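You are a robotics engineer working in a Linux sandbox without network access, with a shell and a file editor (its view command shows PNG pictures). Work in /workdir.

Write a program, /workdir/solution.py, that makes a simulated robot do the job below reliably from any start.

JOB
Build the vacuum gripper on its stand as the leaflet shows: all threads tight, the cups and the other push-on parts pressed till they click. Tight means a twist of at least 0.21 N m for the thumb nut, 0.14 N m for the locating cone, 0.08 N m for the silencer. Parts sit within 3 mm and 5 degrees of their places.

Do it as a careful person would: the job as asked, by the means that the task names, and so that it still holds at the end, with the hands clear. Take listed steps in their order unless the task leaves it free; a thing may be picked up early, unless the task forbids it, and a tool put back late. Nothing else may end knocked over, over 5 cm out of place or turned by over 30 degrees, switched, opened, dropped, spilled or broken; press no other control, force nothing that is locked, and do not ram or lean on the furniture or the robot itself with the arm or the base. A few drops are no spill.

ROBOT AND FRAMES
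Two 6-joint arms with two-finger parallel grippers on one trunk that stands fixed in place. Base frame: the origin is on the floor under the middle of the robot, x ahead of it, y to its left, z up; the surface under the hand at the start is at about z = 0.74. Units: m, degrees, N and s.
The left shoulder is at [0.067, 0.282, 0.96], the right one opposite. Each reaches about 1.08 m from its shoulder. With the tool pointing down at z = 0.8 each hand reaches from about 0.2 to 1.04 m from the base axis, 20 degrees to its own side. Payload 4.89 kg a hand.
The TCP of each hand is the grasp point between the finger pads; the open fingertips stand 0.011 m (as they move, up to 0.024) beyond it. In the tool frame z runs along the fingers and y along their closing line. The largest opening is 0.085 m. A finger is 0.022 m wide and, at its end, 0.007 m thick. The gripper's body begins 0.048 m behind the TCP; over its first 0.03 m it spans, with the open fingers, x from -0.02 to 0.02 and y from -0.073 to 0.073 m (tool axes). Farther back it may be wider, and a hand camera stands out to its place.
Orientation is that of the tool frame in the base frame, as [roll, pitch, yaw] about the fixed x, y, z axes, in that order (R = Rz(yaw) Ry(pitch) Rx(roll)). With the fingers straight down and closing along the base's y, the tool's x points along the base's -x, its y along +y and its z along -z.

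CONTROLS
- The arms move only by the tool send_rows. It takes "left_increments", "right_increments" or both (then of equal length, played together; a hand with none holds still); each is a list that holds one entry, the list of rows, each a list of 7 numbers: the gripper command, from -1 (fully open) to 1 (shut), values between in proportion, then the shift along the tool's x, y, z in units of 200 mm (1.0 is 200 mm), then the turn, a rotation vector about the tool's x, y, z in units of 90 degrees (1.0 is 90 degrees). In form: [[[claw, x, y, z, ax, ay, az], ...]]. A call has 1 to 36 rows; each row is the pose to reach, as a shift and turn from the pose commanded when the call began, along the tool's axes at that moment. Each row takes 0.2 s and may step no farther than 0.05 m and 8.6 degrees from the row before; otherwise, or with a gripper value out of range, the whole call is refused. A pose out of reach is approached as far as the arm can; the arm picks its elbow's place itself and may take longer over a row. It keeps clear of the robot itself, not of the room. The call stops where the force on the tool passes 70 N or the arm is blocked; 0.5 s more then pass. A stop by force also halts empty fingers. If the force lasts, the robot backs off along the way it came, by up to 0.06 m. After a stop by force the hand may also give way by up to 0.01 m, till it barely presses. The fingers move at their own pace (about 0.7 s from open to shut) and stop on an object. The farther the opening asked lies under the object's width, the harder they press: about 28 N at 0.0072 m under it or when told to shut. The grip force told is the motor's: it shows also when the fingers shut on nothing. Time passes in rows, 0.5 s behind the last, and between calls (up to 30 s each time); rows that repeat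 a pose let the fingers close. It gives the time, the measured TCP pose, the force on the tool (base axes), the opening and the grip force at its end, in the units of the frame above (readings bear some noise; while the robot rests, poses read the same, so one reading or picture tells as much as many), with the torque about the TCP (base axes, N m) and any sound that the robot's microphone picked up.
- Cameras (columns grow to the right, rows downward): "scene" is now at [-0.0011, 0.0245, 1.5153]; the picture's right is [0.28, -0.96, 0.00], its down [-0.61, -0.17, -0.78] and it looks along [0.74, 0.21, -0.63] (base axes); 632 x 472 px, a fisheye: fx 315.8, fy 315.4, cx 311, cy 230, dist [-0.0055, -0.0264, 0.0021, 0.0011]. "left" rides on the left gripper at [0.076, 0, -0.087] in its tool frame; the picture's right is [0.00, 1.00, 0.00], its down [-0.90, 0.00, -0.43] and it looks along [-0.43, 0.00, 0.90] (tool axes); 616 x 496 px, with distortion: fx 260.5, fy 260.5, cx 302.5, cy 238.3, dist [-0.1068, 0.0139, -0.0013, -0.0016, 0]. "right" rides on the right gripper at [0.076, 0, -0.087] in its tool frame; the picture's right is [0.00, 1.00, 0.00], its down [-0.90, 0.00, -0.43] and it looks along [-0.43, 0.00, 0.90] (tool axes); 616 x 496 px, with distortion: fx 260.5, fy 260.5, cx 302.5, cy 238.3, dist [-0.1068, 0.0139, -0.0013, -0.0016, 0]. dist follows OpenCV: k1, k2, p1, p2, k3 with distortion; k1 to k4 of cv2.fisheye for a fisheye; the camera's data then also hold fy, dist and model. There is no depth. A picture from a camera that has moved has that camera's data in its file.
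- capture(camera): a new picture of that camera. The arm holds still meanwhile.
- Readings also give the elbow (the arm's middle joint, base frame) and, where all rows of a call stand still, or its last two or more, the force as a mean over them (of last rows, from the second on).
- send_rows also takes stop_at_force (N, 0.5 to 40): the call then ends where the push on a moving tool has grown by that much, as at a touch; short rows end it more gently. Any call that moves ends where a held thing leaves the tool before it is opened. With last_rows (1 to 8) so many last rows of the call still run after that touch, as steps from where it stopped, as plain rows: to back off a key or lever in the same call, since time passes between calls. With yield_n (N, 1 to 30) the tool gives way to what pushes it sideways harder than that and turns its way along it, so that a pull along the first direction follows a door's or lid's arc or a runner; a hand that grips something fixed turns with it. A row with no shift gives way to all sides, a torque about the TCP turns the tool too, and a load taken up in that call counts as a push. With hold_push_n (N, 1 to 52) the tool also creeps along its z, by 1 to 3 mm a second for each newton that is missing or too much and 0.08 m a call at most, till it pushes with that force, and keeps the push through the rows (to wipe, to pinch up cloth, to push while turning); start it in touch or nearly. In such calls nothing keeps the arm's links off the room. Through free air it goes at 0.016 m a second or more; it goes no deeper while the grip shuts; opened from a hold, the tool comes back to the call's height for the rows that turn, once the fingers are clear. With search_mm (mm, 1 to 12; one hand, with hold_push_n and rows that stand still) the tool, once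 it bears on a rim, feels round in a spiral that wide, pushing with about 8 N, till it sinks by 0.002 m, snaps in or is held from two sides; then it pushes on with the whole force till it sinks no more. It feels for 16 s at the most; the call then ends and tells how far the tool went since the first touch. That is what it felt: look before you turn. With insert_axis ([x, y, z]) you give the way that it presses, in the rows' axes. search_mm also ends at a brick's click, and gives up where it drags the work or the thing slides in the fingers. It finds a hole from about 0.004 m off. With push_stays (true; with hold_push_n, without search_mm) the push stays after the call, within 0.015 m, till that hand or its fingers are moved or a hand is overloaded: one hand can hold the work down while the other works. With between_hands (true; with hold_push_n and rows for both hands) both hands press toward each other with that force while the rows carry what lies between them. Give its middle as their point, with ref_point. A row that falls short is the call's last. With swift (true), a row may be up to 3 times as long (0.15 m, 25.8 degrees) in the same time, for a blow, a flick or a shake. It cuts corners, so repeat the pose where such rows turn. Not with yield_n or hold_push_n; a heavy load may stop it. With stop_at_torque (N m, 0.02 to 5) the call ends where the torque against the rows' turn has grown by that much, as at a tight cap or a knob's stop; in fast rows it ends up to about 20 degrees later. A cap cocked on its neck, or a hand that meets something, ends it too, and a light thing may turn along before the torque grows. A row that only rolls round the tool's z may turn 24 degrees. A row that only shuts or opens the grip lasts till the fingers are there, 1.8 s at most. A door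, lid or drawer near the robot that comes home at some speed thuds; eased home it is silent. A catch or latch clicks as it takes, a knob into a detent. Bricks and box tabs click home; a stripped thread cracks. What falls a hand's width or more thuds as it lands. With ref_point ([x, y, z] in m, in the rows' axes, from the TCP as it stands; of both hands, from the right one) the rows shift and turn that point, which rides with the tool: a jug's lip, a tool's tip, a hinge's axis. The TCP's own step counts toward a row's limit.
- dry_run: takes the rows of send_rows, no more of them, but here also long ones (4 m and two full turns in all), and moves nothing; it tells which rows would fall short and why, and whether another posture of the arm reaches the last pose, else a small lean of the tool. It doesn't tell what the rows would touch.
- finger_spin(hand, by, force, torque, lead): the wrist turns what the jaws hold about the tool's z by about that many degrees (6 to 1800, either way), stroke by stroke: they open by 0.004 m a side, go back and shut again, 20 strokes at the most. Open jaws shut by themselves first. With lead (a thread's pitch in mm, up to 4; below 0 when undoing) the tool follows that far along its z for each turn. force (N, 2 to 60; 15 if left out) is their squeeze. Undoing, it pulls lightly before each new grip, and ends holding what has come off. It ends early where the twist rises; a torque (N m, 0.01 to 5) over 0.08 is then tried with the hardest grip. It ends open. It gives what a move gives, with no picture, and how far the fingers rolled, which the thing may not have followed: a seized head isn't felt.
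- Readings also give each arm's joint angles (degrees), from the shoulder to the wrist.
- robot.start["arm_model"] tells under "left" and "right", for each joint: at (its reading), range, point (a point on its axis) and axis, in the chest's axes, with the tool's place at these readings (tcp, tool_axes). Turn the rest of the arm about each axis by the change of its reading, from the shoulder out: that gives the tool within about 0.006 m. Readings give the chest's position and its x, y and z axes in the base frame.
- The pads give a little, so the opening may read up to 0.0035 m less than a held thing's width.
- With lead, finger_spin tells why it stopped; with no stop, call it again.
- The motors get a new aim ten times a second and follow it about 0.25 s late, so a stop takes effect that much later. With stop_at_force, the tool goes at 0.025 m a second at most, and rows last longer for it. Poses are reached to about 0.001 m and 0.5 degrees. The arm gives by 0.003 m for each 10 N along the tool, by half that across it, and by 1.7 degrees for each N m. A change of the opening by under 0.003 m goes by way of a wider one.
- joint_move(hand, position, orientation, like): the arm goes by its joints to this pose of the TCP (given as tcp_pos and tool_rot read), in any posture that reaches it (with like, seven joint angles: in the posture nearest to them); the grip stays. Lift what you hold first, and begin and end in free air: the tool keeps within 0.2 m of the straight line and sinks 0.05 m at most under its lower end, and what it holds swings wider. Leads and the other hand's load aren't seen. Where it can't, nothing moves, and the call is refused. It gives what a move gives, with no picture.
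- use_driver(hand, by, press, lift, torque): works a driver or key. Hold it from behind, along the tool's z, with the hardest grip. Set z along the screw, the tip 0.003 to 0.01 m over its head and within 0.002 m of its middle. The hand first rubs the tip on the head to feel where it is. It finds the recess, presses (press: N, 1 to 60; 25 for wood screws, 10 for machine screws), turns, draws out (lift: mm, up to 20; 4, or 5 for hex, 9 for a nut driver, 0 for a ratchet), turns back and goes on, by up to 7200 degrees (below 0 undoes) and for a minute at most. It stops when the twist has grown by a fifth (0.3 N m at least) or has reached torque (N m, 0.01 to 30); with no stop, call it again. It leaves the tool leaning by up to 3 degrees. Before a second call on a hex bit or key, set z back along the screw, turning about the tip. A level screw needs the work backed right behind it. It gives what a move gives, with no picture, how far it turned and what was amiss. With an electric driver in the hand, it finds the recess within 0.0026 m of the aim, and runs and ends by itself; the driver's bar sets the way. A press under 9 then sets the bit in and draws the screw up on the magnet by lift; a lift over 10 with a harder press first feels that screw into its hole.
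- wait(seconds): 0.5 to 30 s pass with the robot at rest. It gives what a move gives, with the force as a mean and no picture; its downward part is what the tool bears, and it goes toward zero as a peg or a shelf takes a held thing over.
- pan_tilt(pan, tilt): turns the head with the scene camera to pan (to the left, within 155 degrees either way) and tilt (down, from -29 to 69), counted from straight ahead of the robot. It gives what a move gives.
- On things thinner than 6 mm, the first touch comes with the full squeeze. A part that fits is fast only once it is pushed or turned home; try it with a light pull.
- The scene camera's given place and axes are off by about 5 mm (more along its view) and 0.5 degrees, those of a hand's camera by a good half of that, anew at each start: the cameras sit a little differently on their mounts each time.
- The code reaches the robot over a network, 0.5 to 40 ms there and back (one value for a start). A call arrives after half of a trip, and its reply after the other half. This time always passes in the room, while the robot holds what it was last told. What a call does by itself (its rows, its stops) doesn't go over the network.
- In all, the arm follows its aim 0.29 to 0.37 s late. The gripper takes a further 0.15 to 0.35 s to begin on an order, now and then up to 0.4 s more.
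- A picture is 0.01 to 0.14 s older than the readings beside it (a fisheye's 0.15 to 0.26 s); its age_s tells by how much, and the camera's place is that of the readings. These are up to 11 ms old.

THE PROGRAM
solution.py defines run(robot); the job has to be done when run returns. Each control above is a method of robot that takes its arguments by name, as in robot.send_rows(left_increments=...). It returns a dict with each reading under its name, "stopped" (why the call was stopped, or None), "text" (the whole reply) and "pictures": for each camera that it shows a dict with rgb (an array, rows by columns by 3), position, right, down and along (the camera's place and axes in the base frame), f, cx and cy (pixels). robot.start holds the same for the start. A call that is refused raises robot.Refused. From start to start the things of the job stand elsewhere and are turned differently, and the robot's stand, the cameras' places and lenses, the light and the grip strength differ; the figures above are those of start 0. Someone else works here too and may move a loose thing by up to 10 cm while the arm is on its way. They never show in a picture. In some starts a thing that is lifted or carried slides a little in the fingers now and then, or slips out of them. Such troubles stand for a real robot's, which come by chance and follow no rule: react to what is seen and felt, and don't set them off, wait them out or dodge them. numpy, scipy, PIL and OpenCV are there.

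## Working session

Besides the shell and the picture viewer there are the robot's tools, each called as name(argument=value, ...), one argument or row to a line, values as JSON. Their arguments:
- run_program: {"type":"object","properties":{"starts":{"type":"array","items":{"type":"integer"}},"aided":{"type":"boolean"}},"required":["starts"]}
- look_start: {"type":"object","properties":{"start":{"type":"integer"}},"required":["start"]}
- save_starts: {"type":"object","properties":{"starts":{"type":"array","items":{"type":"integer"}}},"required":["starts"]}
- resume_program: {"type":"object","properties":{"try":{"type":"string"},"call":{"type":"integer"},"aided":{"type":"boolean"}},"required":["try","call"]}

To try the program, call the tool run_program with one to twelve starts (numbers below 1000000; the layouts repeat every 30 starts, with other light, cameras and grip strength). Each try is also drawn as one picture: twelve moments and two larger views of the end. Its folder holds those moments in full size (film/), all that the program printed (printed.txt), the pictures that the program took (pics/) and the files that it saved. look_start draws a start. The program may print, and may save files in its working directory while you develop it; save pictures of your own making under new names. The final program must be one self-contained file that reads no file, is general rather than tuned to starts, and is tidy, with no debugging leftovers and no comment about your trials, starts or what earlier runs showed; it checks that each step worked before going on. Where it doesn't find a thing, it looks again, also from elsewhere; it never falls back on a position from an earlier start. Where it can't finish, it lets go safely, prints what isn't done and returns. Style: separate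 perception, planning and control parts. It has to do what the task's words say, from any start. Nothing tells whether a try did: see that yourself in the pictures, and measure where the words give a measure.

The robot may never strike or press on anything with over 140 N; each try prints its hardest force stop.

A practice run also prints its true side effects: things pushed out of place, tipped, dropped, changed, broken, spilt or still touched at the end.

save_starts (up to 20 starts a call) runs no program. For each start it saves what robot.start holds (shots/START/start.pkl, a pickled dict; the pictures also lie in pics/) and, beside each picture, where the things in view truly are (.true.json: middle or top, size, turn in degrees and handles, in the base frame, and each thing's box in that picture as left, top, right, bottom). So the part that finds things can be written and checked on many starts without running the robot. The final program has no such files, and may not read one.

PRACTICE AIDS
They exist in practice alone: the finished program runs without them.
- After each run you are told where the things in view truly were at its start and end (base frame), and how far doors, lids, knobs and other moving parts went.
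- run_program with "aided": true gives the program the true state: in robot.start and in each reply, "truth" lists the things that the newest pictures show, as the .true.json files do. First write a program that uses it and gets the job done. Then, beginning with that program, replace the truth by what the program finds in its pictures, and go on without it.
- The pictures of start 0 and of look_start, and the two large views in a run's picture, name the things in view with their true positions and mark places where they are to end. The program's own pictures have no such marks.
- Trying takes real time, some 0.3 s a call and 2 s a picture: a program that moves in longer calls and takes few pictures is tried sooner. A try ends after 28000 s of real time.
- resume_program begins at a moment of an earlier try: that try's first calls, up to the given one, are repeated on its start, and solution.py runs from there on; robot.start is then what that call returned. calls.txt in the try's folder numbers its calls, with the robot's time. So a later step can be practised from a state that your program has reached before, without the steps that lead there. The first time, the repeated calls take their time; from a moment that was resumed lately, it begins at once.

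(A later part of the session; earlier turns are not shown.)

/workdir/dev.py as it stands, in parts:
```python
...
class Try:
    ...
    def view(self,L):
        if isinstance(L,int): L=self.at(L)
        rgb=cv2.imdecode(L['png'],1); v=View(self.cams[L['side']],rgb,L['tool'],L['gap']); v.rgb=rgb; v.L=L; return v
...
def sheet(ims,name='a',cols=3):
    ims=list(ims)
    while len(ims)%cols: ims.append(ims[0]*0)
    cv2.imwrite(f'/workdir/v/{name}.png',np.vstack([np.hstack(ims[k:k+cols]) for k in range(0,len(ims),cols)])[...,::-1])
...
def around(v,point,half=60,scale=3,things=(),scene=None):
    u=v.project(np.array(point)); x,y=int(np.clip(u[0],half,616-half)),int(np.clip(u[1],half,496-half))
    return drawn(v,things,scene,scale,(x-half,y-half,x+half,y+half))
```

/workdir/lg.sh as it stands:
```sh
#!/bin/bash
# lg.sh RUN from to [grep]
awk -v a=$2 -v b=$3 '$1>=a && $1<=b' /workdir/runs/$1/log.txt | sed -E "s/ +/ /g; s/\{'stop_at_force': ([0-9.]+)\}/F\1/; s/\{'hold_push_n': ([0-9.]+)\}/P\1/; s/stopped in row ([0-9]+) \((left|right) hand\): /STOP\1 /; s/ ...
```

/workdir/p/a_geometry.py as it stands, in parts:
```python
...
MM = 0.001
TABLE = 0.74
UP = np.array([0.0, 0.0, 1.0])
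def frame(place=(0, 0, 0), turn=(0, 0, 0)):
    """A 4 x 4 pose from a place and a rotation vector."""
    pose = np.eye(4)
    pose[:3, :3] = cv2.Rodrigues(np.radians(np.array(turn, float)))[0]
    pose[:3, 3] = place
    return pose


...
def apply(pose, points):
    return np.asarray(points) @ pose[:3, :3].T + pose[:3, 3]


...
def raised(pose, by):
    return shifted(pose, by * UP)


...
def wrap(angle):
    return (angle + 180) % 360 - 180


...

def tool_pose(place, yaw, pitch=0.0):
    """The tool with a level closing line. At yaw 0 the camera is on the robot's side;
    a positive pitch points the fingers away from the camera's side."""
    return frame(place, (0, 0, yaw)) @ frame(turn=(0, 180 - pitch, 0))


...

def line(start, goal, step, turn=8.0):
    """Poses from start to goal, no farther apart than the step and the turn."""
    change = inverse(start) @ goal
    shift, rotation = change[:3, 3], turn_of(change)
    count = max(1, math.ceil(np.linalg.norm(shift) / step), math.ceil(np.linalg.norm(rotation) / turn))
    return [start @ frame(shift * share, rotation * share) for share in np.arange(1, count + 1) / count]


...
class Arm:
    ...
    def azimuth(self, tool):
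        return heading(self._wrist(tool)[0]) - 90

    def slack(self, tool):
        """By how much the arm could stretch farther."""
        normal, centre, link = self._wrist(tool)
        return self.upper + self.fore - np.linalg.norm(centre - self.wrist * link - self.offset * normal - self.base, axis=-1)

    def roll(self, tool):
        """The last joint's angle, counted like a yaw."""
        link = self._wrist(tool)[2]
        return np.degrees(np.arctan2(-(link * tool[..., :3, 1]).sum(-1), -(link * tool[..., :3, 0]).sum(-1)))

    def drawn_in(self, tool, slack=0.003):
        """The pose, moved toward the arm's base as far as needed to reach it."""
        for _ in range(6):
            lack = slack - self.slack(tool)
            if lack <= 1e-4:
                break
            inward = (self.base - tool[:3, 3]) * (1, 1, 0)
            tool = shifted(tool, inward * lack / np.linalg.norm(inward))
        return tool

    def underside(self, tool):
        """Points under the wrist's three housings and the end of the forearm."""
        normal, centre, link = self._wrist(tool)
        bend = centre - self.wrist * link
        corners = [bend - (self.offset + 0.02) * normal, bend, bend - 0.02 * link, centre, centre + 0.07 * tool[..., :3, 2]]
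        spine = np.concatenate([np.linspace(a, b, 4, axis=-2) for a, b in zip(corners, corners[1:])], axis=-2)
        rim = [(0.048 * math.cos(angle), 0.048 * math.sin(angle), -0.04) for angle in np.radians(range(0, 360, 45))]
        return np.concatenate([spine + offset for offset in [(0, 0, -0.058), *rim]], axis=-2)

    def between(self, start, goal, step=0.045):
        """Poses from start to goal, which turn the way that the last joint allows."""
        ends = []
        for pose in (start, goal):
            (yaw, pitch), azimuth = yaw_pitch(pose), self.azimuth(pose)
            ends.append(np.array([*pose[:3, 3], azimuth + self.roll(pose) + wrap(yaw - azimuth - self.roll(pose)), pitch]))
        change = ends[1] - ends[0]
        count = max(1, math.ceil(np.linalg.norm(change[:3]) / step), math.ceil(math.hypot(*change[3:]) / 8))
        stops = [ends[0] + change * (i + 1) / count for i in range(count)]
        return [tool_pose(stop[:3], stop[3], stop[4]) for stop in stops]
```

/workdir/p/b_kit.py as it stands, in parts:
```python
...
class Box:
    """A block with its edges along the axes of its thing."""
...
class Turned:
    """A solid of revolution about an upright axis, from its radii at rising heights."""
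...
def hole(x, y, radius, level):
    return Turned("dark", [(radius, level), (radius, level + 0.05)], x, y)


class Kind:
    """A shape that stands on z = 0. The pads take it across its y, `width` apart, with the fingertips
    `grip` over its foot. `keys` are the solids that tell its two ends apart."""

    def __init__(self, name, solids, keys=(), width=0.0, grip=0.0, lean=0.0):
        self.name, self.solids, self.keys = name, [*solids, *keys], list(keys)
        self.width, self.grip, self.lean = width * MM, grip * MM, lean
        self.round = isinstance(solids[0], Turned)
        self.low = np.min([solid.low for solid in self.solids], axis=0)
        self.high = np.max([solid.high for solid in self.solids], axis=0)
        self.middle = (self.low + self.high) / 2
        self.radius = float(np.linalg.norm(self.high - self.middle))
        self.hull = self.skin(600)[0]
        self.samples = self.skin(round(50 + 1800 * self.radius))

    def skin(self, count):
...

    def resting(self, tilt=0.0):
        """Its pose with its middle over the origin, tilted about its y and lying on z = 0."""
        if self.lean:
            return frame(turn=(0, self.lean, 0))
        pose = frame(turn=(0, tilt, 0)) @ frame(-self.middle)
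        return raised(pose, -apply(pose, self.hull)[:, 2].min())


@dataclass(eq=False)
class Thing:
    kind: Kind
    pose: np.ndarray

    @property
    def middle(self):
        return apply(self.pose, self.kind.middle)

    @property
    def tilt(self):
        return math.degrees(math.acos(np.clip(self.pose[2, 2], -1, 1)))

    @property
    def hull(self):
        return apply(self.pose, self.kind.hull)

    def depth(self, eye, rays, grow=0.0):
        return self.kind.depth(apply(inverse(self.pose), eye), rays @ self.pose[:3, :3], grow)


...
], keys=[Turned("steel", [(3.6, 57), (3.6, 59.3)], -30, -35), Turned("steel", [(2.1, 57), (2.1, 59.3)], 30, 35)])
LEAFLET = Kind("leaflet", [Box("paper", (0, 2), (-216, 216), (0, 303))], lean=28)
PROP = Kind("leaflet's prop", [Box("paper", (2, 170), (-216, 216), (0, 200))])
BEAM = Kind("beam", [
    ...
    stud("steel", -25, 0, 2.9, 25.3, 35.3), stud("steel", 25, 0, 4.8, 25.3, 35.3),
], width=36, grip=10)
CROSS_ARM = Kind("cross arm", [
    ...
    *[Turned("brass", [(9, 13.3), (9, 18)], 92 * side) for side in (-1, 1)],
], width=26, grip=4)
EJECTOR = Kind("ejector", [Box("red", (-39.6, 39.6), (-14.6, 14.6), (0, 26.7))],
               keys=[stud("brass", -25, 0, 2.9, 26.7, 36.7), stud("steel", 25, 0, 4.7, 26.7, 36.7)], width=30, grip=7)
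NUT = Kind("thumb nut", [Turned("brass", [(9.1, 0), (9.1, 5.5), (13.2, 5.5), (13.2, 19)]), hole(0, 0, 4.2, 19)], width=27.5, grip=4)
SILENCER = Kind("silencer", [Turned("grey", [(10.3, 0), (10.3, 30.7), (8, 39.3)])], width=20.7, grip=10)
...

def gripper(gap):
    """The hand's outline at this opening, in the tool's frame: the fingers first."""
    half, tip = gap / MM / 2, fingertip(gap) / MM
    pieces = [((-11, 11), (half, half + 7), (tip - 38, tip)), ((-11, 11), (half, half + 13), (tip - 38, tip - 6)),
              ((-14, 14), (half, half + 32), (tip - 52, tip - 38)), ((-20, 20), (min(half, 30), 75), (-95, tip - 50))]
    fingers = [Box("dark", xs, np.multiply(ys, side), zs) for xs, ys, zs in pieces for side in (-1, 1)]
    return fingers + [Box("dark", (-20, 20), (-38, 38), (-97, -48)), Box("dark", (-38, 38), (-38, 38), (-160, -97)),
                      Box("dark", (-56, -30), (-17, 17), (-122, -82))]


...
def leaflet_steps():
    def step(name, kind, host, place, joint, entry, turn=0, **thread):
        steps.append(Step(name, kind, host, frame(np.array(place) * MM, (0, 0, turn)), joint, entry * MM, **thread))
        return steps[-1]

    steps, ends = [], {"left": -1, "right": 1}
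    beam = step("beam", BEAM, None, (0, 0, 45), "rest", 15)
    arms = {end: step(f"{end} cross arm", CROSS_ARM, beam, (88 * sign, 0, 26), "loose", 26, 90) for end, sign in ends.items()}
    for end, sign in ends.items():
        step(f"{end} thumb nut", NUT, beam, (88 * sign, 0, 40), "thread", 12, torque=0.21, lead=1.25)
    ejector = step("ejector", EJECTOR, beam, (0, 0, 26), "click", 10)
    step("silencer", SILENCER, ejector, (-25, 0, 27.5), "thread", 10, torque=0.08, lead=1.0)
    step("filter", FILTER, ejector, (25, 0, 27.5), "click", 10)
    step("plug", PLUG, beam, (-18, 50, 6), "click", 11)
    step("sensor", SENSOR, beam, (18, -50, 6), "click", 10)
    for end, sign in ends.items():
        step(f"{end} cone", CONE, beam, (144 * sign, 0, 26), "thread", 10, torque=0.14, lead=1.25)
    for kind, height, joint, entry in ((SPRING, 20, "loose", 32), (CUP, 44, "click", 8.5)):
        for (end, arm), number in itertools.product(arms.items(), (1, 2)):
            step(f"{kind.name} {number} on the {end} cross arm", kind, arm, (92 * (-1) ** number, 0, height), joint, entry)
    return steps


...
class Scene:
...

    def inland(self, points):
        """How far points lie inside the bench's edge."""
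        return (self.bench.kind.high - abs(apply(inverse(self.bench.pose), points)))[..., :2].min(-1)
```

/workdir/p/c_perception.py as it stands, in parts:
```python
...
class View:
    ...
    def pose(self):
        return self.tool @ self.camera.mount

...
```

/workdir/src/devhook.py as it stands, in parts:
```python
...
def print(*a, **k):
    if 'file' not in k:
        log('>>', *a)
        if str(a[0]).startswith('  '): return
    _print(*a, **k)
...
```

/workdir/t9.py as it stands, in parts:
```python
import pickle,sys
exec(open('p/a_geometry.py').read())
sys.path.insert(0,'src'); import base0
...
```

```bash
cd /workdir; for s in 60 62; do echo == $s; grep -E "HEARD|finger_spin" runs/024_start$s/log.txt | sed -E "s/ +/ /g; s/(left|right) joints allow a turn about the tool.s z of: \[[^]]*\]//; s/\{'by.*\}//; s/, / /g" | cut -c1-220; grep STROKE runs/024_start$s/log.txt | cut -c13- | sed -E "s/ +/ /g; s/STROKE //" | sort -s -k2,2; done
```

```text
== 60
 206 394.1 HEARD []
 209 399.0 HEARD []
 216 478.1 . l finger_spin  [855.3 75.6 872.1] f [0.9 0.1 1.2] m [-0.01 0.0 0.0] g 31.5 N 0.0 fingers rolled: 994.0 strokes: 8 stopped: the twist at the wrist rose to the torque asked for
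v 0 -130 ok [ 0.05 0.35 -0.2 -0.02 0.01 0.02] [ 0.75 3.15 1.7 -0.11 0. -0.01] 130
v 0 110 ok [-0.9 2.45 -0.1 -0.15 -0.05 -0. ] [-0.6 -0.7 -2.7 -0. -0.07 -0.04] -110
v 0 60 ok [-1.7 3.65 0.35 -0.17 -0.14 -0.03] [ 0.1 -0.08 0.15 0.01 0.01 0.01] stop -21
v 0 -130 ok [ 0.05 0.1 -0.75 -0.03 -0. 0. ] [ 0.35 -0.1 0.15 0.03 0.01 0.02] 130
v 0 110 ok [-1.45 3.15 0.15 -0.06 -0.07 -0.02] [-1. 3.4 0.6 -0.14 -0.03 -0.01] -110
v 0 60 ok [ 0.4 -0.3 0.05 0. 0.01 0. ] [-0.08 -0.52 0.15 0.03 0.01 -0.11] stop -21
v 0 -130 ok [ 2.25 1.25 -0.25 -0.05 0.1 0.02] [-3.9 3. 3.3 -0.03 -0.2 -0. ] 130
v 0 110 ok [-1.6 3.7 -0.05 -0.26 -0.08 -0.02] [-0.25 0.35 0.35 -0.02 -0.01 0. ] -110
v 0 60 ok [-0.2 0.1 -0.2 -0.01 0.01 -0.01] [-0.25 -0.1 -0.3 0. -0.03 -0.02] stop -23
v 1 -130 ok [-0.3 0.65 1.15 -0.01 -0.01 -0.01] [ 0.45 -0.1 2.4 0.07 0.03 -0.03] 130
v 1 110 ok [-1.05 2.8 -0.15 -0.18 -0.03 -0.02] [-0.1 0.95 2.45 -0.01 -0.01 -0.02] -110
v 1 60 ok [ 2.4 1.7 0.6 -0.12 0.13 -0.03] [-0.05 0.3 -0.05 -0.02 -0.01 -0.04] stop -21
v 1 -130 ok [ 0.05 -0.3 -0.35 -0.01 0. 0. ] [ 3. 1.15 2.15 -0.02 0.2 0. ] 130
v 1 110 ok [ 0.25 0.1 -0.2 -0.02 0.02 0.02] [-0.15 -0.85 -2.2 0.04 -0. -0.02] -110
v 1 60 ok [-2. 2.8 0.4 -0.17 -0.11 -0.01] [-0.35 0.15 -0.15 -0.04 -0.01 0. ] stop -22
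v 1 -130 ok [ 0.05 0.2 -0.3 -0.06 0.01 0.02] [-1.4 1.95 0.2 -0.12 -0.06 -0.04] 130
v 1 110 ok [ 0.1 0.2 0.5 -0.03 0.02 -0. ] [-2.35 2.25 -0.05 -0.08 -0.11 0.02] -110
v 1 60 ok [-0.95 2.4 2.65 -0.05 -0.05 -0.02] [-0.08 0.28 0.28 -0. -0.02 -0.04] stop -20
v 2 -130 ok [-3.25 0.6 10.85 0.29 -0.14 0.04] [-0.5 0.9 9.55 0.24 -0. 0.02] 130
v 2 110 ok [-1.25 1. 10.15 0.23 -0.04 -0.02] [-1.9 1.55 10.6 0.2 -0.03 -0.06] -110
v 2 60 ok [-0.8 0.2 9.35 0.22 -0.06 -0.04] [ 0.42 0.53 -0.1 -0.03 0.04 0.01] stop -25
v 2 -130 ok [-1.35 0.75 9.65 0.23 -0.06 0.02] [-3.8 2.7 11. 0.17 -0.17 -0. ] 130
v 2 110 ok [-2.7 0.9 10.2 0.24 -0.12 -0.02] [ 1. 0.55 10.25 0.25 0.09 0.02] -110
v 2 60 ok [-3.05 1.6 9.55 0.2 -0.14 -0.01] [-0.28 -0.52 0.62 0.04 -0.02 0.01] stop -25
v 2 -130 ok [-2.35 0.85 9.75 0.2 -0.09 0.04] [-1.25 1.55 11.35 0.21 -0.01 0.02] 130
v 2 110 ok [-1.8 1.05 10.2 0.18 -0.06 -0.02] [-1.8 1.1 10.35 0.25 -0.03 -0.01] -110
v 2 60 ok [-1.85 1.05 10.3 0.22 -0.04 -0. ] [ 0.38 -0.05 0.18 -0.01 0.04 0.01] stop -25
v 3 -130 ok [ 0.25 0.5 0.15 -0.03 0.02 0.01] [-0.1 -0.1 2.6 0.08 -0.02 0.01] 130
v 3 110 ok [ 0.2 0.75 0.1 -0.05 0.01 -0.02] [-1.85 0.25 -0.25 -0.05 -0.13 -0.01] -110
v 3 60 ok [-0.45 0.1 0. -0.03 -0.02 -0.02] [-0.05 -0.05 -0.08 -0. -0.02 -0.04] stop -20
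v 3 -130 ok [ 0.1 0.05 0.35 0.01 0.01 -0.03] [ 0.55 -0.05 0.3 -0.01 0.05 -0.01] 130
v 3 110 ok [ 0.25 0.65 -0.4 -0.09 0.01 0.01] [-0.15 0.5 -0.15 -0.03 -0. 0. ] -110
v 3 60 ok [-0.45 0.25 -0.75 -0.04 -0.05 0.02] [-0.3 0.57 0.08 -0.03 -0.03 -0.04] stop -21
v 3 -130 ok [ 0.1 0.05 0.1 -0. -0. -0. ] [-1.65 2.9 0.75 -0.12 -0.14 0. ] 130
v 3 110 ok [-0.55 0.35 0.3 -0.02 -0.06 -0.02] [-0.45 0.95 0.2 -0.1 -0.04 -0.03] -110
v 3 60 ok [-1.85 0.55 -0.1 -0.05 -0.13 -0.02] [ 0.05 0.38 0.18 -0.05 0. -0.04] stop -21
v 4 -130 ok [-0.2 0.55 -0.05 -0.04 -0. 0.06] [ 0.7 0.9 3.15 0.02 0.03 -0.02] 130
v 4 110 ok [ 0.5 0.55 2.5 0.02 0.04 -0.01] [-2.4 2.6 -0.15 -0.17 -0.23 -0.01] -110
v 4 60 ok [ 0. 0.35 0.4 -0.03 -0.02 0. ] [ 0.07 0.2 0.25 -0. 0.01 -0.05] stop -21
v 4 -130 ok [-0.15 0.1 0.6 -0. 0. 0. ] [-0.8 0.6 2.75 0.04 -0.05 0. ] 130
v 4 110 ok [ 0.6 0.3 2.95 0.05 0.01 -0.01] [-2.55 0.05 2.3 0.05 -0.18 0. ] -110
v 4 60 ok [-0.05 0.1 2.55 0.06 0.01 -0.01] [ 0.07 0.35 0.02 -0.03 0.01 -0.03] stop -20
v 4 -130 ok [ 0.5 0.15 -0.55 0.06 0.02 0.02] [-1.85 2.5 2.35 -0.08 -0.13 -0.02] 130
v 4 110 ok [ 0.4 -0.1 -0.05 -0.08 0.05 -0.02] [-4.15 -0.1 0.05 -0.02 -0.15 -0.02] -110
v 4 60 ok [ 0.5 0.25 2.15 0.04 0.05 -0. ] [-0.1 -0.28 0. -0.01 -0.03 -0.04] stop -20
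== 62
 124 228.8 HEARD []
 127 233.8 HEARD []
 131 312.1 . r finger_spin  [855.4 -24.6 870.4] f [0.4 -0.1 -0.7] m [-0.02 0.03 0.0] g 31.6 N 0.1 fingers rolled: 994.0 strokes: 8 stopped: the twist at the wrist rose to the torque asked for
v 0 -130 ok [-0.35 -0.05 -0.5 -0.04 -0.02 -0. ] [-1.8 -2.55 -0.4 0.18 -0.11 -0.01] 130
v 0 110 ok [-0.65 0.4 0.3 0. -0.07 -0.01] [ 0.3 -0.4 -0.1 0.02 -0. 0.01] -110
v 0 60 ok [0.2 0. 0.55 0.02 0.04 0.01] [ 0.32 0.22 0.62 0. 0. -0.04] stop -23
v 0 -130 ok [-0.3 -0.1 0.2 0.01 -0.01 -0. ] [-0.35 0. 2.7 0.08 -0.01 -0.05] 130
v 0 110 ok [-0.05 -0.55 0.7 0.06 -0. 0. ] [ 0.7 1.8 0. -0.1 0. 0.01] -110
v 0 60 ok [ 0.85 2.95 0.3 -0.15 0.03 0.02] [-0.05 -0.12 0.18 0. 0.03 -0.05] stop -20
v 0 -130 ok [ 0.2 3.25 0.5 -0.17 -0.03 0.02] [ 0.9 3.5 2.55 -0.1 0.05 -0.01] 130
v 0 110 ok [-0.1 0.45 -0.2 -0.03 0.01 0.03] [-0.05 -0.6 -2.6 0. -0.02 -0.04] -110
v 0 60 ok [ 0.2 -0.1 -0.5 -0.02 0. 0. ] [ 0.15 0.15 -0.07 -0.03 -0. -0.06] stop -21
v 1 -130 ok [ 0.6 0.45 -0.15 -0.06 0.02 -0.02] [ 0.85 0.15 3.2 0.05 0.07 -0. ] 130
v 1 110 ok [ 0.1 0.45 -0.7 -0.06 -0.01 0.03] [-1.25 -0.5 -0.7 0. -0.11 -0.02] -110
v 1 60 ok [0.3 0.4 0.2 0.12 0.07 0.01] [ 0.18 0.4 0. -0.06 0. -0.1 ] stop -21
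v 1 -130 ok [-0.1 0.7 -0.25 -0.07 0.01 0. ] [ 0.75 0.1 0.2 -0. 0.06 0. ] 130
v 1 110 ok [ 0.85 2.45 -0.1 -0.16 0.05 0.02] [0.1 0.3 0.1 0. 0.04 0.02] -110
v 1 60 ok [-2.65 1.05 0.35 -0.07 -0.18 0. ] [-0.08 -0.02 -0.05 -0.01 0. -0.08] stop -20
v 1 -130 ok [-0.55 0.7 -0.2 -0.06 -0.05 -0.01] [-2.65 1.15 2.05 -0.09 -0.06 0.01] 130
v 1 110 ok [ 0.05 0.95 -0.35 -0.09 0.01 -0.02] [ 0.25 2.15 0.6 -0.08 -0.02 0.03] -110
v 1 60 ok [ 1.15 3. 0.3 -0.2 0.08 0.02] [-0.4 0.32 0.75 -0.05 -0.04 -0.08] stop -22
v 2 -130 ok [-2.25 -1.1 10.3 0.26 -0.09 -0.01] [-4.2 -1.1 8.6 0.21 -0.16 -0. ] 130
v 2 110 ok [-4.2 1.4 9.65 0.17 -0.15 -0.02] [-4.8 1.15 9.85 0.21 -0.16 0.02] -110
v 2 60 ok [-2.2 -1.4 10. 0.33 -0.08 0. ] [ 0.02 0.35 -0.05 -0.03 0.01 -0.06] stop -18
v 2 -130 ok [-4.05 -1.15 11.8 0.36 -0.16 -0.02] [-2.35 -1.25 9.45 0.28 -0.1 -0. ] 130
v 2 110 ok [-2.9 -0.85 10.2 0.25 -0.12 0. ] [-0.85 -0.7 8.45 0.25 -0.08 0. ] -110
v 2 60 ok [-2.5 -0.6 10.25 0.23 -0.11 -0. ] [-1.05 -0.72 -0.07 0.08 -0.08 -0.02] stop -23
v 2 -130 ok [-1.1 2.65 10.55 0.11 -0.04 -0.01] [-1.65 -0.4 10. 0.24 -0.05 0.01] 130
v 2 110 ok [-2.15 1.6 10.6 0.17 -0.02 0.03] [-1.95 1.7 9.25 0.12 -0.15 -0.02] -110
v 2 60 ok [-1.7 -0.4 10.4 0.29 -0.06 -0.02] [ 0.05 0.45 0.32 -0. -0.01 -0.02] stop -16
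v 3 -130 ok [ 0.15 -0.05 -0.05 -0.02 -0.03 -0.01] [-1.95 0.15 -0.1 0.01 -0.15 0. ] 130
v 3 110 ok [-0.1 -0.35 0. 0.02 -0.03 0.02] [ 0.55 0.3 -0.5 -0.06 0.03 -0.04] -110
v 3 60 ok [-0.1 -0.05 -0.55 -0.01 -0.01 -0. ] [ 0. 0.28 0.02 -0.01 -0.01 -0.08] stop -21
v 3 -130 ok [ 0.2 -0.65 0.25 0.02 0.01 0.04] [-0.25 0. 3.1 0.1 -0.05 -0.02] 130
v 3 110 ok [-0.25 0.3 0.2 -0.04 -0.02 -0.02] [ 0.55 0.9 -0.1 -0.05 0.03 0.01] -110
v 3 60 ok [-0.55 0.6 0.45 -0.04 -0.02 0.02] [-0.28 -0.1 0.02 0.01 -0.03 -0.07] stop -17
v 3 -130 ok [ 0.35 -0.15 -0.05 0.01 0.05 0.01] [ 0.15 0.45 0.15 -0.02 0.01 0. ] 130
v 3 110 ok [ 0. 0.15 0.15 -0.03 0. -0.02] [ 0.4 -0.4 0.4 0.05 0.01 -0.01] -110
v 3 60 ok [ 0. -0.2 -0.15 0. -0.02 -0. ] [-0.05 0.9 -0.05 -0.09 0. -0.09] stop -20
v 4 -130 ok [-0.15 -0.35 -0.9 0.02 -0.03 -0. ] [ 0.7 0.75 3.05 0.03 0.05 -0.01] 130
v 4 110 ok [-0.2 0.35 0. -0.04 -0.03 0. ] [ 0.05 2.2 0.25 -0.12 -0.07 0.02] -110
v 4 60 ok [-0.9 0. -0.6 -0.01 -0.06 -0. ] [ 0.32 0.42 -0.1 -0.07 0.02 -0.09] stop -20
v 4 -130 ok [ 0.05 0.3 -0.35 -0.05 0.01 -0.02] [ 4.65 -0.15 2.8 0. 0.33 -0.02] 130
v 4 110 ok [ 0.2 0.2 -0.6 -0.05 0.01 0.02] [-0.3 0.8 0.15 -0.03 -0. 0.02] -110
v 4 60 ok [-0.15 -0.1 0.3 0.03 -0.01 -0.02] [ 0.02 0.18 -0.35 -0.04 -0. -0.07] stop -20
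v 4 -130 ok [ 0.65 0.25 -0.05 -0.03 0.05 0. ] [-0.35 -0.65 -0.2 0.03 -0.02 0. ] 130
v 4 110 ok [-0.25 -0.1 -0.25 0.03 -0.01 0.02] [-0.1 -0.15 -0.1 -0. -0.01 -0.03] -110
v 4 60 ok [ 0.45 0.55 0.5 -0.05 0.02 -0. ] [-0.05 0.12 0.23 -0.03 -0.01 -0.11] stop -21
```

```bash
cd /workdir
./lg.sh 021_start61 264 275; ./lg.sh 024_start60 216 232 | cut -c1-120; grep -E "N [0-9]" runs/024_start62/log.txt | grep -oE "g 2[01].[0-9] N [0-9.]+" | sort | uniq -c | sort -k1 -n -r | head -5; cat > t1.py <<'EOF'
from dev import *
T=Try('021_start61'); ims=[]
for L in T.looks:
    s=[t for t in L['truth'] or [] if t['name']=='silencer']
    if s and L['call']>272:
        v=T.view(L); d=np.linalg.norm(v.pose[:3,3]-s[0]['centre'])
        if d<.37: print(L['call'],round(d,3),s[0]['centre'],s[0]['tilt'],s[0]['yaw']); ims.append(around(v,s[0]['centre'],30,5))
sheet(ims[:10],'a',5)
EOF
python t1.py
```

```text
 264 472.2 . r 20 [ 687.3 -505.9 838.8] f [-0.3 0.7 0.2] mz -0.01 g 29.1
 265 473.1 . r 1 [ 687.2 -506. 838.7] f [-0.1 -0.7 -0.4] mz -0.02 g 29.1
 268 475.2 . r 1 [ 688.5 -507.9 805.8] f [-0.3 -0.9 0.6] mz 0.01 g 29.1
 269 476.1 . r 1 [ 687.1 -505.6 808.8] f [0.7 0.2 0.1] mz -0.01 g 29.1
 270 478.3 . r 8 F4 [ 686.6 -503.7 773.2] f [-0.8 0.1 -0.2] mz 0.01 g 29.1
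 270 478.3 close moved [-0. 0.5 -0. ] tb [-0.5 0. ] foot 0 yaw 114.0/-20.0 tilt 0
 271 479.8 . r 1 [ 686.6 -503.7 773.2] f [-0.7 -0.3 0.5] mz 0.02 g 20.8
 271 479.8 lower
 272 484.6 . r 20 d[-173.4 -154.6 -20. ] f [-0.2 -0.4 0.1] mz -0.02 g 0.4
 272 484.6 >> Taking stock again because the silencer has left the fingers.
 272 484.6 let_go
 273 485.4 . r 5 [681.3 -80.5 851.9] f [1.0 0.1 0.4] mz 0.0 g 0.4 STOP2 the held thing left the tool
 273 485.4 >> Taking stock again because the right hand was stopped: STOP2 the held thing left the tool.
 273 485.4 let_go
 274 487.1 . r 5 [681. -79.6 949.4] f [-0.4 0.5 0.5] mz -0.02 g 0.4
 274 487.1 survey
 275 491.1 . r 16 [ 450. -597.4 1050.1] f [0.8 -1.2 0.3] mz 0.02 g 0.4
 216 478.1 . l finger_spin [855.3 75.6 872.1] f [0.9 0.1 1.2] m [-0.01 0.0 0.0] g 31.5 N 0.0 fingers rolled: 994.0 strok
 217 480.8 . l 10 [854.7 74.5 872.6] f [-0.4 -0.3 1.0] m [-0.01 -0.02 0.0] g 31.5 N 0.0
 218 481.6 . l 1 [854.9 73.7 873.1] f [0.7 -0.3 -0.2] m [-0.02 -0.01 0.0] g 31.5 N 0.1
 219 482.5 . l 1 [855.7 75.3 872.8] f [0.5 0.5 -0.1] m [0.02 -0.03 0.02] g 31.5 N 0.0
 220 483.4 . l 1 [855. 73.7 872.9] f [-0.7 0.8 0.4] m [0.02 0.01 -0.01] g 31.5 N 0.0
 221 484.3 . l 1 [854.6 75.1 872.7] f [0.0 -0.2 -0.9] m [-0.02 0.02 0.0] g 31.5 N 0.1
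 222 485.2 . l 1 [854.9 73.7 873.1] f [-0.1 0.3 0.3] m [0.0 -0.03 -0.01] g 31.5 N 0.1
 223 487.2 . l 5 [854.9 74.5 873.3] f [-0.1 0.6 -0.3] m [-0.04 -0.01 -0.01] g 20.2 N 15.6
 226 491.8 . l 9 [854.7 74.4 873.7] f [1.0 2.3 3.0] m [0.07 -0.03 0.0] g 20.2 N 15.6
 229 495.2 . l 1 [854.1 73.1 872.8] f [0.5 0.1 -0.4] m [0.02 -0.02 0.02] g 29.3 N 0.1
 229 495.2 STROKE v 0 -130 ok [ 0.05 0.35 -0.2 -0.02 0.01 0.02] [ 0.75 3.15 1.7 -0.11 0. -0.01] 130
 230 499.3 . l 17 [854.7 73.4 873.3] f [-0.5 0.7 -0.7] m [-0.04 0.02 0.01] g 29.3 N 0.0
 231 500.2 . l 1 [854.8 73.4 873.2] f [-0.2 0.7 1.1] m [-0.01 -0.02 0.02] g 29.3 N 0.0
 232 501.1 . l 1 [855.4 74.6 873.2] f [0.6 0.2 0.5] m [-0.02 0.03 -0.01] g 29.3 N 0.1
      4 g 20.8 N 20.1
      4 g 20.7 N 16.0
      4 g 20.6 N 16.4
      4 g 20.5 N 16.6
      3 g 21.0 N 16.5
306 0.327 [0.669, -0.086, 0.751] 90 110.0
379 0.335 [0.669, -0.086, 0.751] 90 110.0
```

View /workdir/v/a.png

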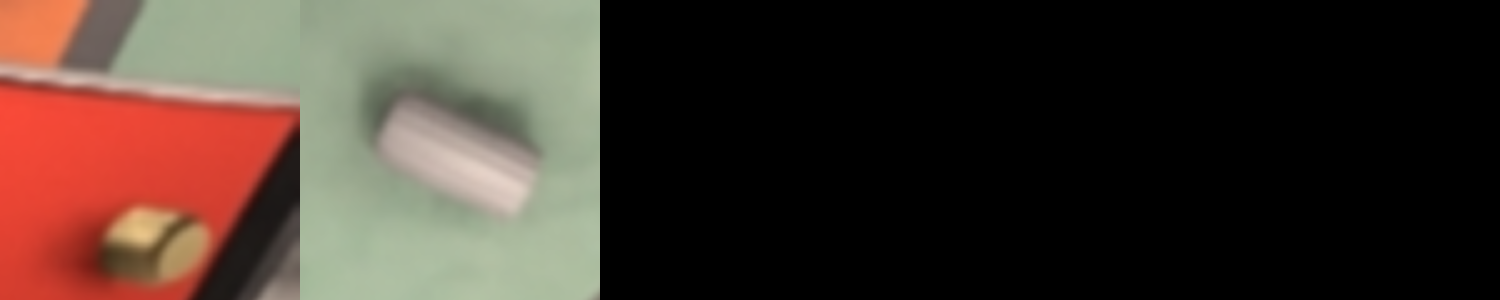

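```bash
cd /workdir; mkdir -p old/c4 && cp p/*.py old/c4/; python - <<'EOF'
import re
def sub(path, old, new, count=1):
    s=open(path).read(); assert old in s, (path, old[:60]); open(path,'w').write(s.replace(old,new,count))
def between(path, a, b, new):
    s=open(path).read(); i=s.index(a); j=s.index(b,i) if b else len(s); open(path,'w').write(s[:i]+new+s[j:])
G='p/a_geometry.py'
between(G,'def tool_pose(','def line(','''def tool_poses(coordinates):
    """Tool poses from rows of x, y, z, yaw, lean and pitch. At yaw 0 the camera is on the robot's side;
    the lean tips the closing line, and a positive pitch points the fingers away from the camera's side."""
    rows = np.reshape(coordinates, (-1, 6))
    poses = np.tile(np.eye(4), (len(rows), 1, 1))
    poses[:, :3, :3] = Rotation.from_euler("ZXY", rows[:, 3:] * (1, 1, -1) + (0, 0, 180), degrees=True).as_matrix()
    poses[:, :3, 3] = rows[:, :3]
    return poses.reshape(*np.shape(coordinates)[:-1], 4, 4)


def tool_pose(place, yaw, pitch=0.0):
    return tool_poses([*place, yaw, 0, pitch])


''')
between(G,'    def drawn_in(','    def underside(','''    def coordinates(self, tool):
        """The row for tool_poses, with the yaw counted the way that the last joint allows."""
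        yaw, lean, turn = Rotation.from_matrix(tool[:3, :3]).as_euler("ZXY", degrees=True)
        near = self.azimuth(tool) + self.roll(tool)
        return np.array([*tool[:3, 3], near + wrap(yaw - near), lean, wrap(180 - turn)])

    def drawn_in(self, tool, slack=0.003):
        """The pose, moved toward the arm's base as far as needed to reach it."""
        tool = np.array(tool)
        for _ in range(6):
            inward = (self.base - tool[..., :3, 3]) * (1, 1, 0)
            tool[..., :3, 3] += inward * (np.maximum(slack - self.slack(tool), 0) / np.linalg.norm(inward, axis=-1))[..., None]
        return tool

''')
between(G,'\n    def between(',None,'')
K='p/b_kit.py'
between(K,'class Kind:','        self.round =','''class Kind:
    """A shape that stands on z = 0. The pads take it across its y, `width` apart, with the fingertips
    `grip` over its foot. `keys` are the solids that tell its two ends apart; `tilts` are those at which it can rest."""

    def __init__(self, name, solids, keys=(), width=0.0, grip=0.0, tilts=(0, 90, 180)):
        self.name, self.solids, self.keys = name, [*solids, *keys], list(keys)
        self.width, self.grip, self.tilts = width * MM, grip * MM, tilts
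''')
between(K,'    def resting(','@dataclass(eq=False)\nclass Thing','''    def resting(self, tilt=0.0):
        """Its pose when it is tilted about its x and lies on z = 0."""
        pose = frame(turn=(tilt, 0, 0)) @ frame(-self.middle * (1, 1, tilt != 0))
        return raised(pose, -apply(pose, self.hull)[:, 2].min())


''')
sub(K,'''    @property
    def hull(self):
        return apply(self.pose, self.kind.hull)
''','''    @property
    def hull(self):
        return apply(self.pose, self.kind.hull)

    @property
    def footprint(self):
        """Its shadow, just above the bench."""
        return self.hull * (1, 1, 0) + (TABLE + 0.002) * UP

    @property
    def standing(self):
        return self.tilt < 3 and self.pose[2, 3] < TABLE + 0.002
''')
sub(K,'''LEAFLET = Kind("leaflet", [Box("paper", (0, 2), (-216, 216), (0, 303))], lean=28)
PROP = Kind("leaflet's prop", [Box("paper", (2, 170), (-216, 216), (0, 200))])''','''LEAFLET = Kind("leaflet", [Box("paper", (-216, 216), (0, 2), (0, 303))], tilts=(-28,))
PROP = Kind("leaflet's prop", [Box("paper", (-216, 216), (2, 170), (0, 200))])''')
sub(K,'], width=36, grip=10)','], width=36, grip=10, tilts=(0,))')
sub(K,'], width=26, grip=4)','], width=26, grip=4, tilts=(0, 90, 180))')
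sub(K,'width=30, grip=7)','width=30, grip=7, tilts=(0, 90, -90, 180))')
between(K,'NUT = Kind(','def gripper(','''NUT = Kind("thumb nut", [Turned("brass", [(9.1, 0), (9.1, 6), (13.4, 6), (13.4, 19)]), hole(0, 0, 4.2, 19), bore(4.2)], width=27.5, grip=4)
SILENCER = Kind("silencer", [Turned("grey", [(10.3, 0), (10.3, 30.7), (8, 39.3)]), bore(3.6)], width=20.7, grip=10)
FILTER = Kind("filter", [Turned("green", [(12.8, 0), (12.8, 28.7), (9, 33)]), bore(5.5)], width=26, grip=7)
PLUG = Kind("plug", [Turned("brass", [(10.2, 0), (10.2, 29.2), (6.5, 32.2), (6.5, 36.9), (7.6, 38.9), (7.6, 41.9), (5.6, 44.9)]), bore(5.5)],
            width=20.7, grip=12)
SENSOR = Kind("sensor", [Turned("yellow", [(8.9, 0), (8.9, 53), (6.9, 55)]), hole(0, 0, 6, 55), bore(4.5)], width=17.7, grip=20)
CONE = Kind("cone", [Turned("white", [(11.9, 0), (11.9, 49.7), (3.9, 69.6)]), bore(4.5)], width=24, grip=24, tilts=(0, 90))
SPRING = Kind("spring", [Turned("coil", [(8, 0), (8, 23)])], width=17.2, grip=5, tilts=(0, 90))
CUP = Kind("cup", [Turned("dark", [(11.1, 0), (11.1, 5.6), (17.3, 15.2), (10.8, 24.6), (19.5, 28.5), (19.5, 29.5)])],
           width=35.5, grip=7, tilts=(0, 80, 180))


''')
sub(K,'''class Kind:''','''def bore(radius):
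    """The mouth of the hole in a part's foot."""
    return hole(0, 0, radius, -0.05)


class Kind:''')
sub(K,'''    steps, ends = [], {"left": -1, "right": 1}''','''    steps, ends = [], {"right": 1, "left": -1}''')
sub(K,'''    def inland(self''','''    def forget(self, thing):
        self.loose = [part for part in self.loose if part is not thing]
        self.built = {step: part for step, part in self.built.items() if part is not thing}

    def inland(self''')
EOF
python - <<'EOF'
# leaflet orientation: it now lies along its own x
import re
s=open('/workdir/p/c_perception.py').read()
print([l for l in s.split('\n') if 'LEAFLET' in l or 'resting' in l or 'PROP' in l])
EOF
```

```text
['    return total / (seen + (3 if kind is LEAFLET else 0.1) * len(points)) / 4', '    poses = np.array([kind.resting(tilt) for tilt in tilts])[chance.integers(len(tilts), size=count)]', '    poses = turned_about(poses, kind.middle, chance.uniform(-1, 1, (count, 1)) * (30 if kind is LEAFLET else 180) * UP)', '    pose, clearness = find(views, LEAFLET)', '    leaflet = Thing(LEAFLET, pose)', '    scene.fixtures = [leaflet, Thing(PROP, frame(leaflet.pose[:3, 3], (0, 0, heading(leaflet.pose[:, 1]) - 90)))]']
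```

```bash
cd /workdir && ls && wc -l p/*.py src/*.py
```

```text
build.py
dev.py
dims.pkl
fitdims.py
learn.py
lg.sh
lib_.py
o1.txt
o2.txt
old
p
paints.txt
pics
runs
shots
show.py
showsurvey.py
solution.py
src
start0
t1.py
t2.py
t3.py
t4.py
t5.py
t6.py
t9.py
v
   160 p/a_geometry.py
   325 p/b_kit.py
   418 p/c_perception.py
   312 p/d_planning.py
   134 p/e_control.py
   280 p/f_job.py
   115 src/base0.py
    42 src/collect.py
   113 src/devhook.py
    24 src/exp1.py
    92 src/exp2.py
    67 src/exp_pop.py
    12 src/exp_pop2.py
  2094 total
```

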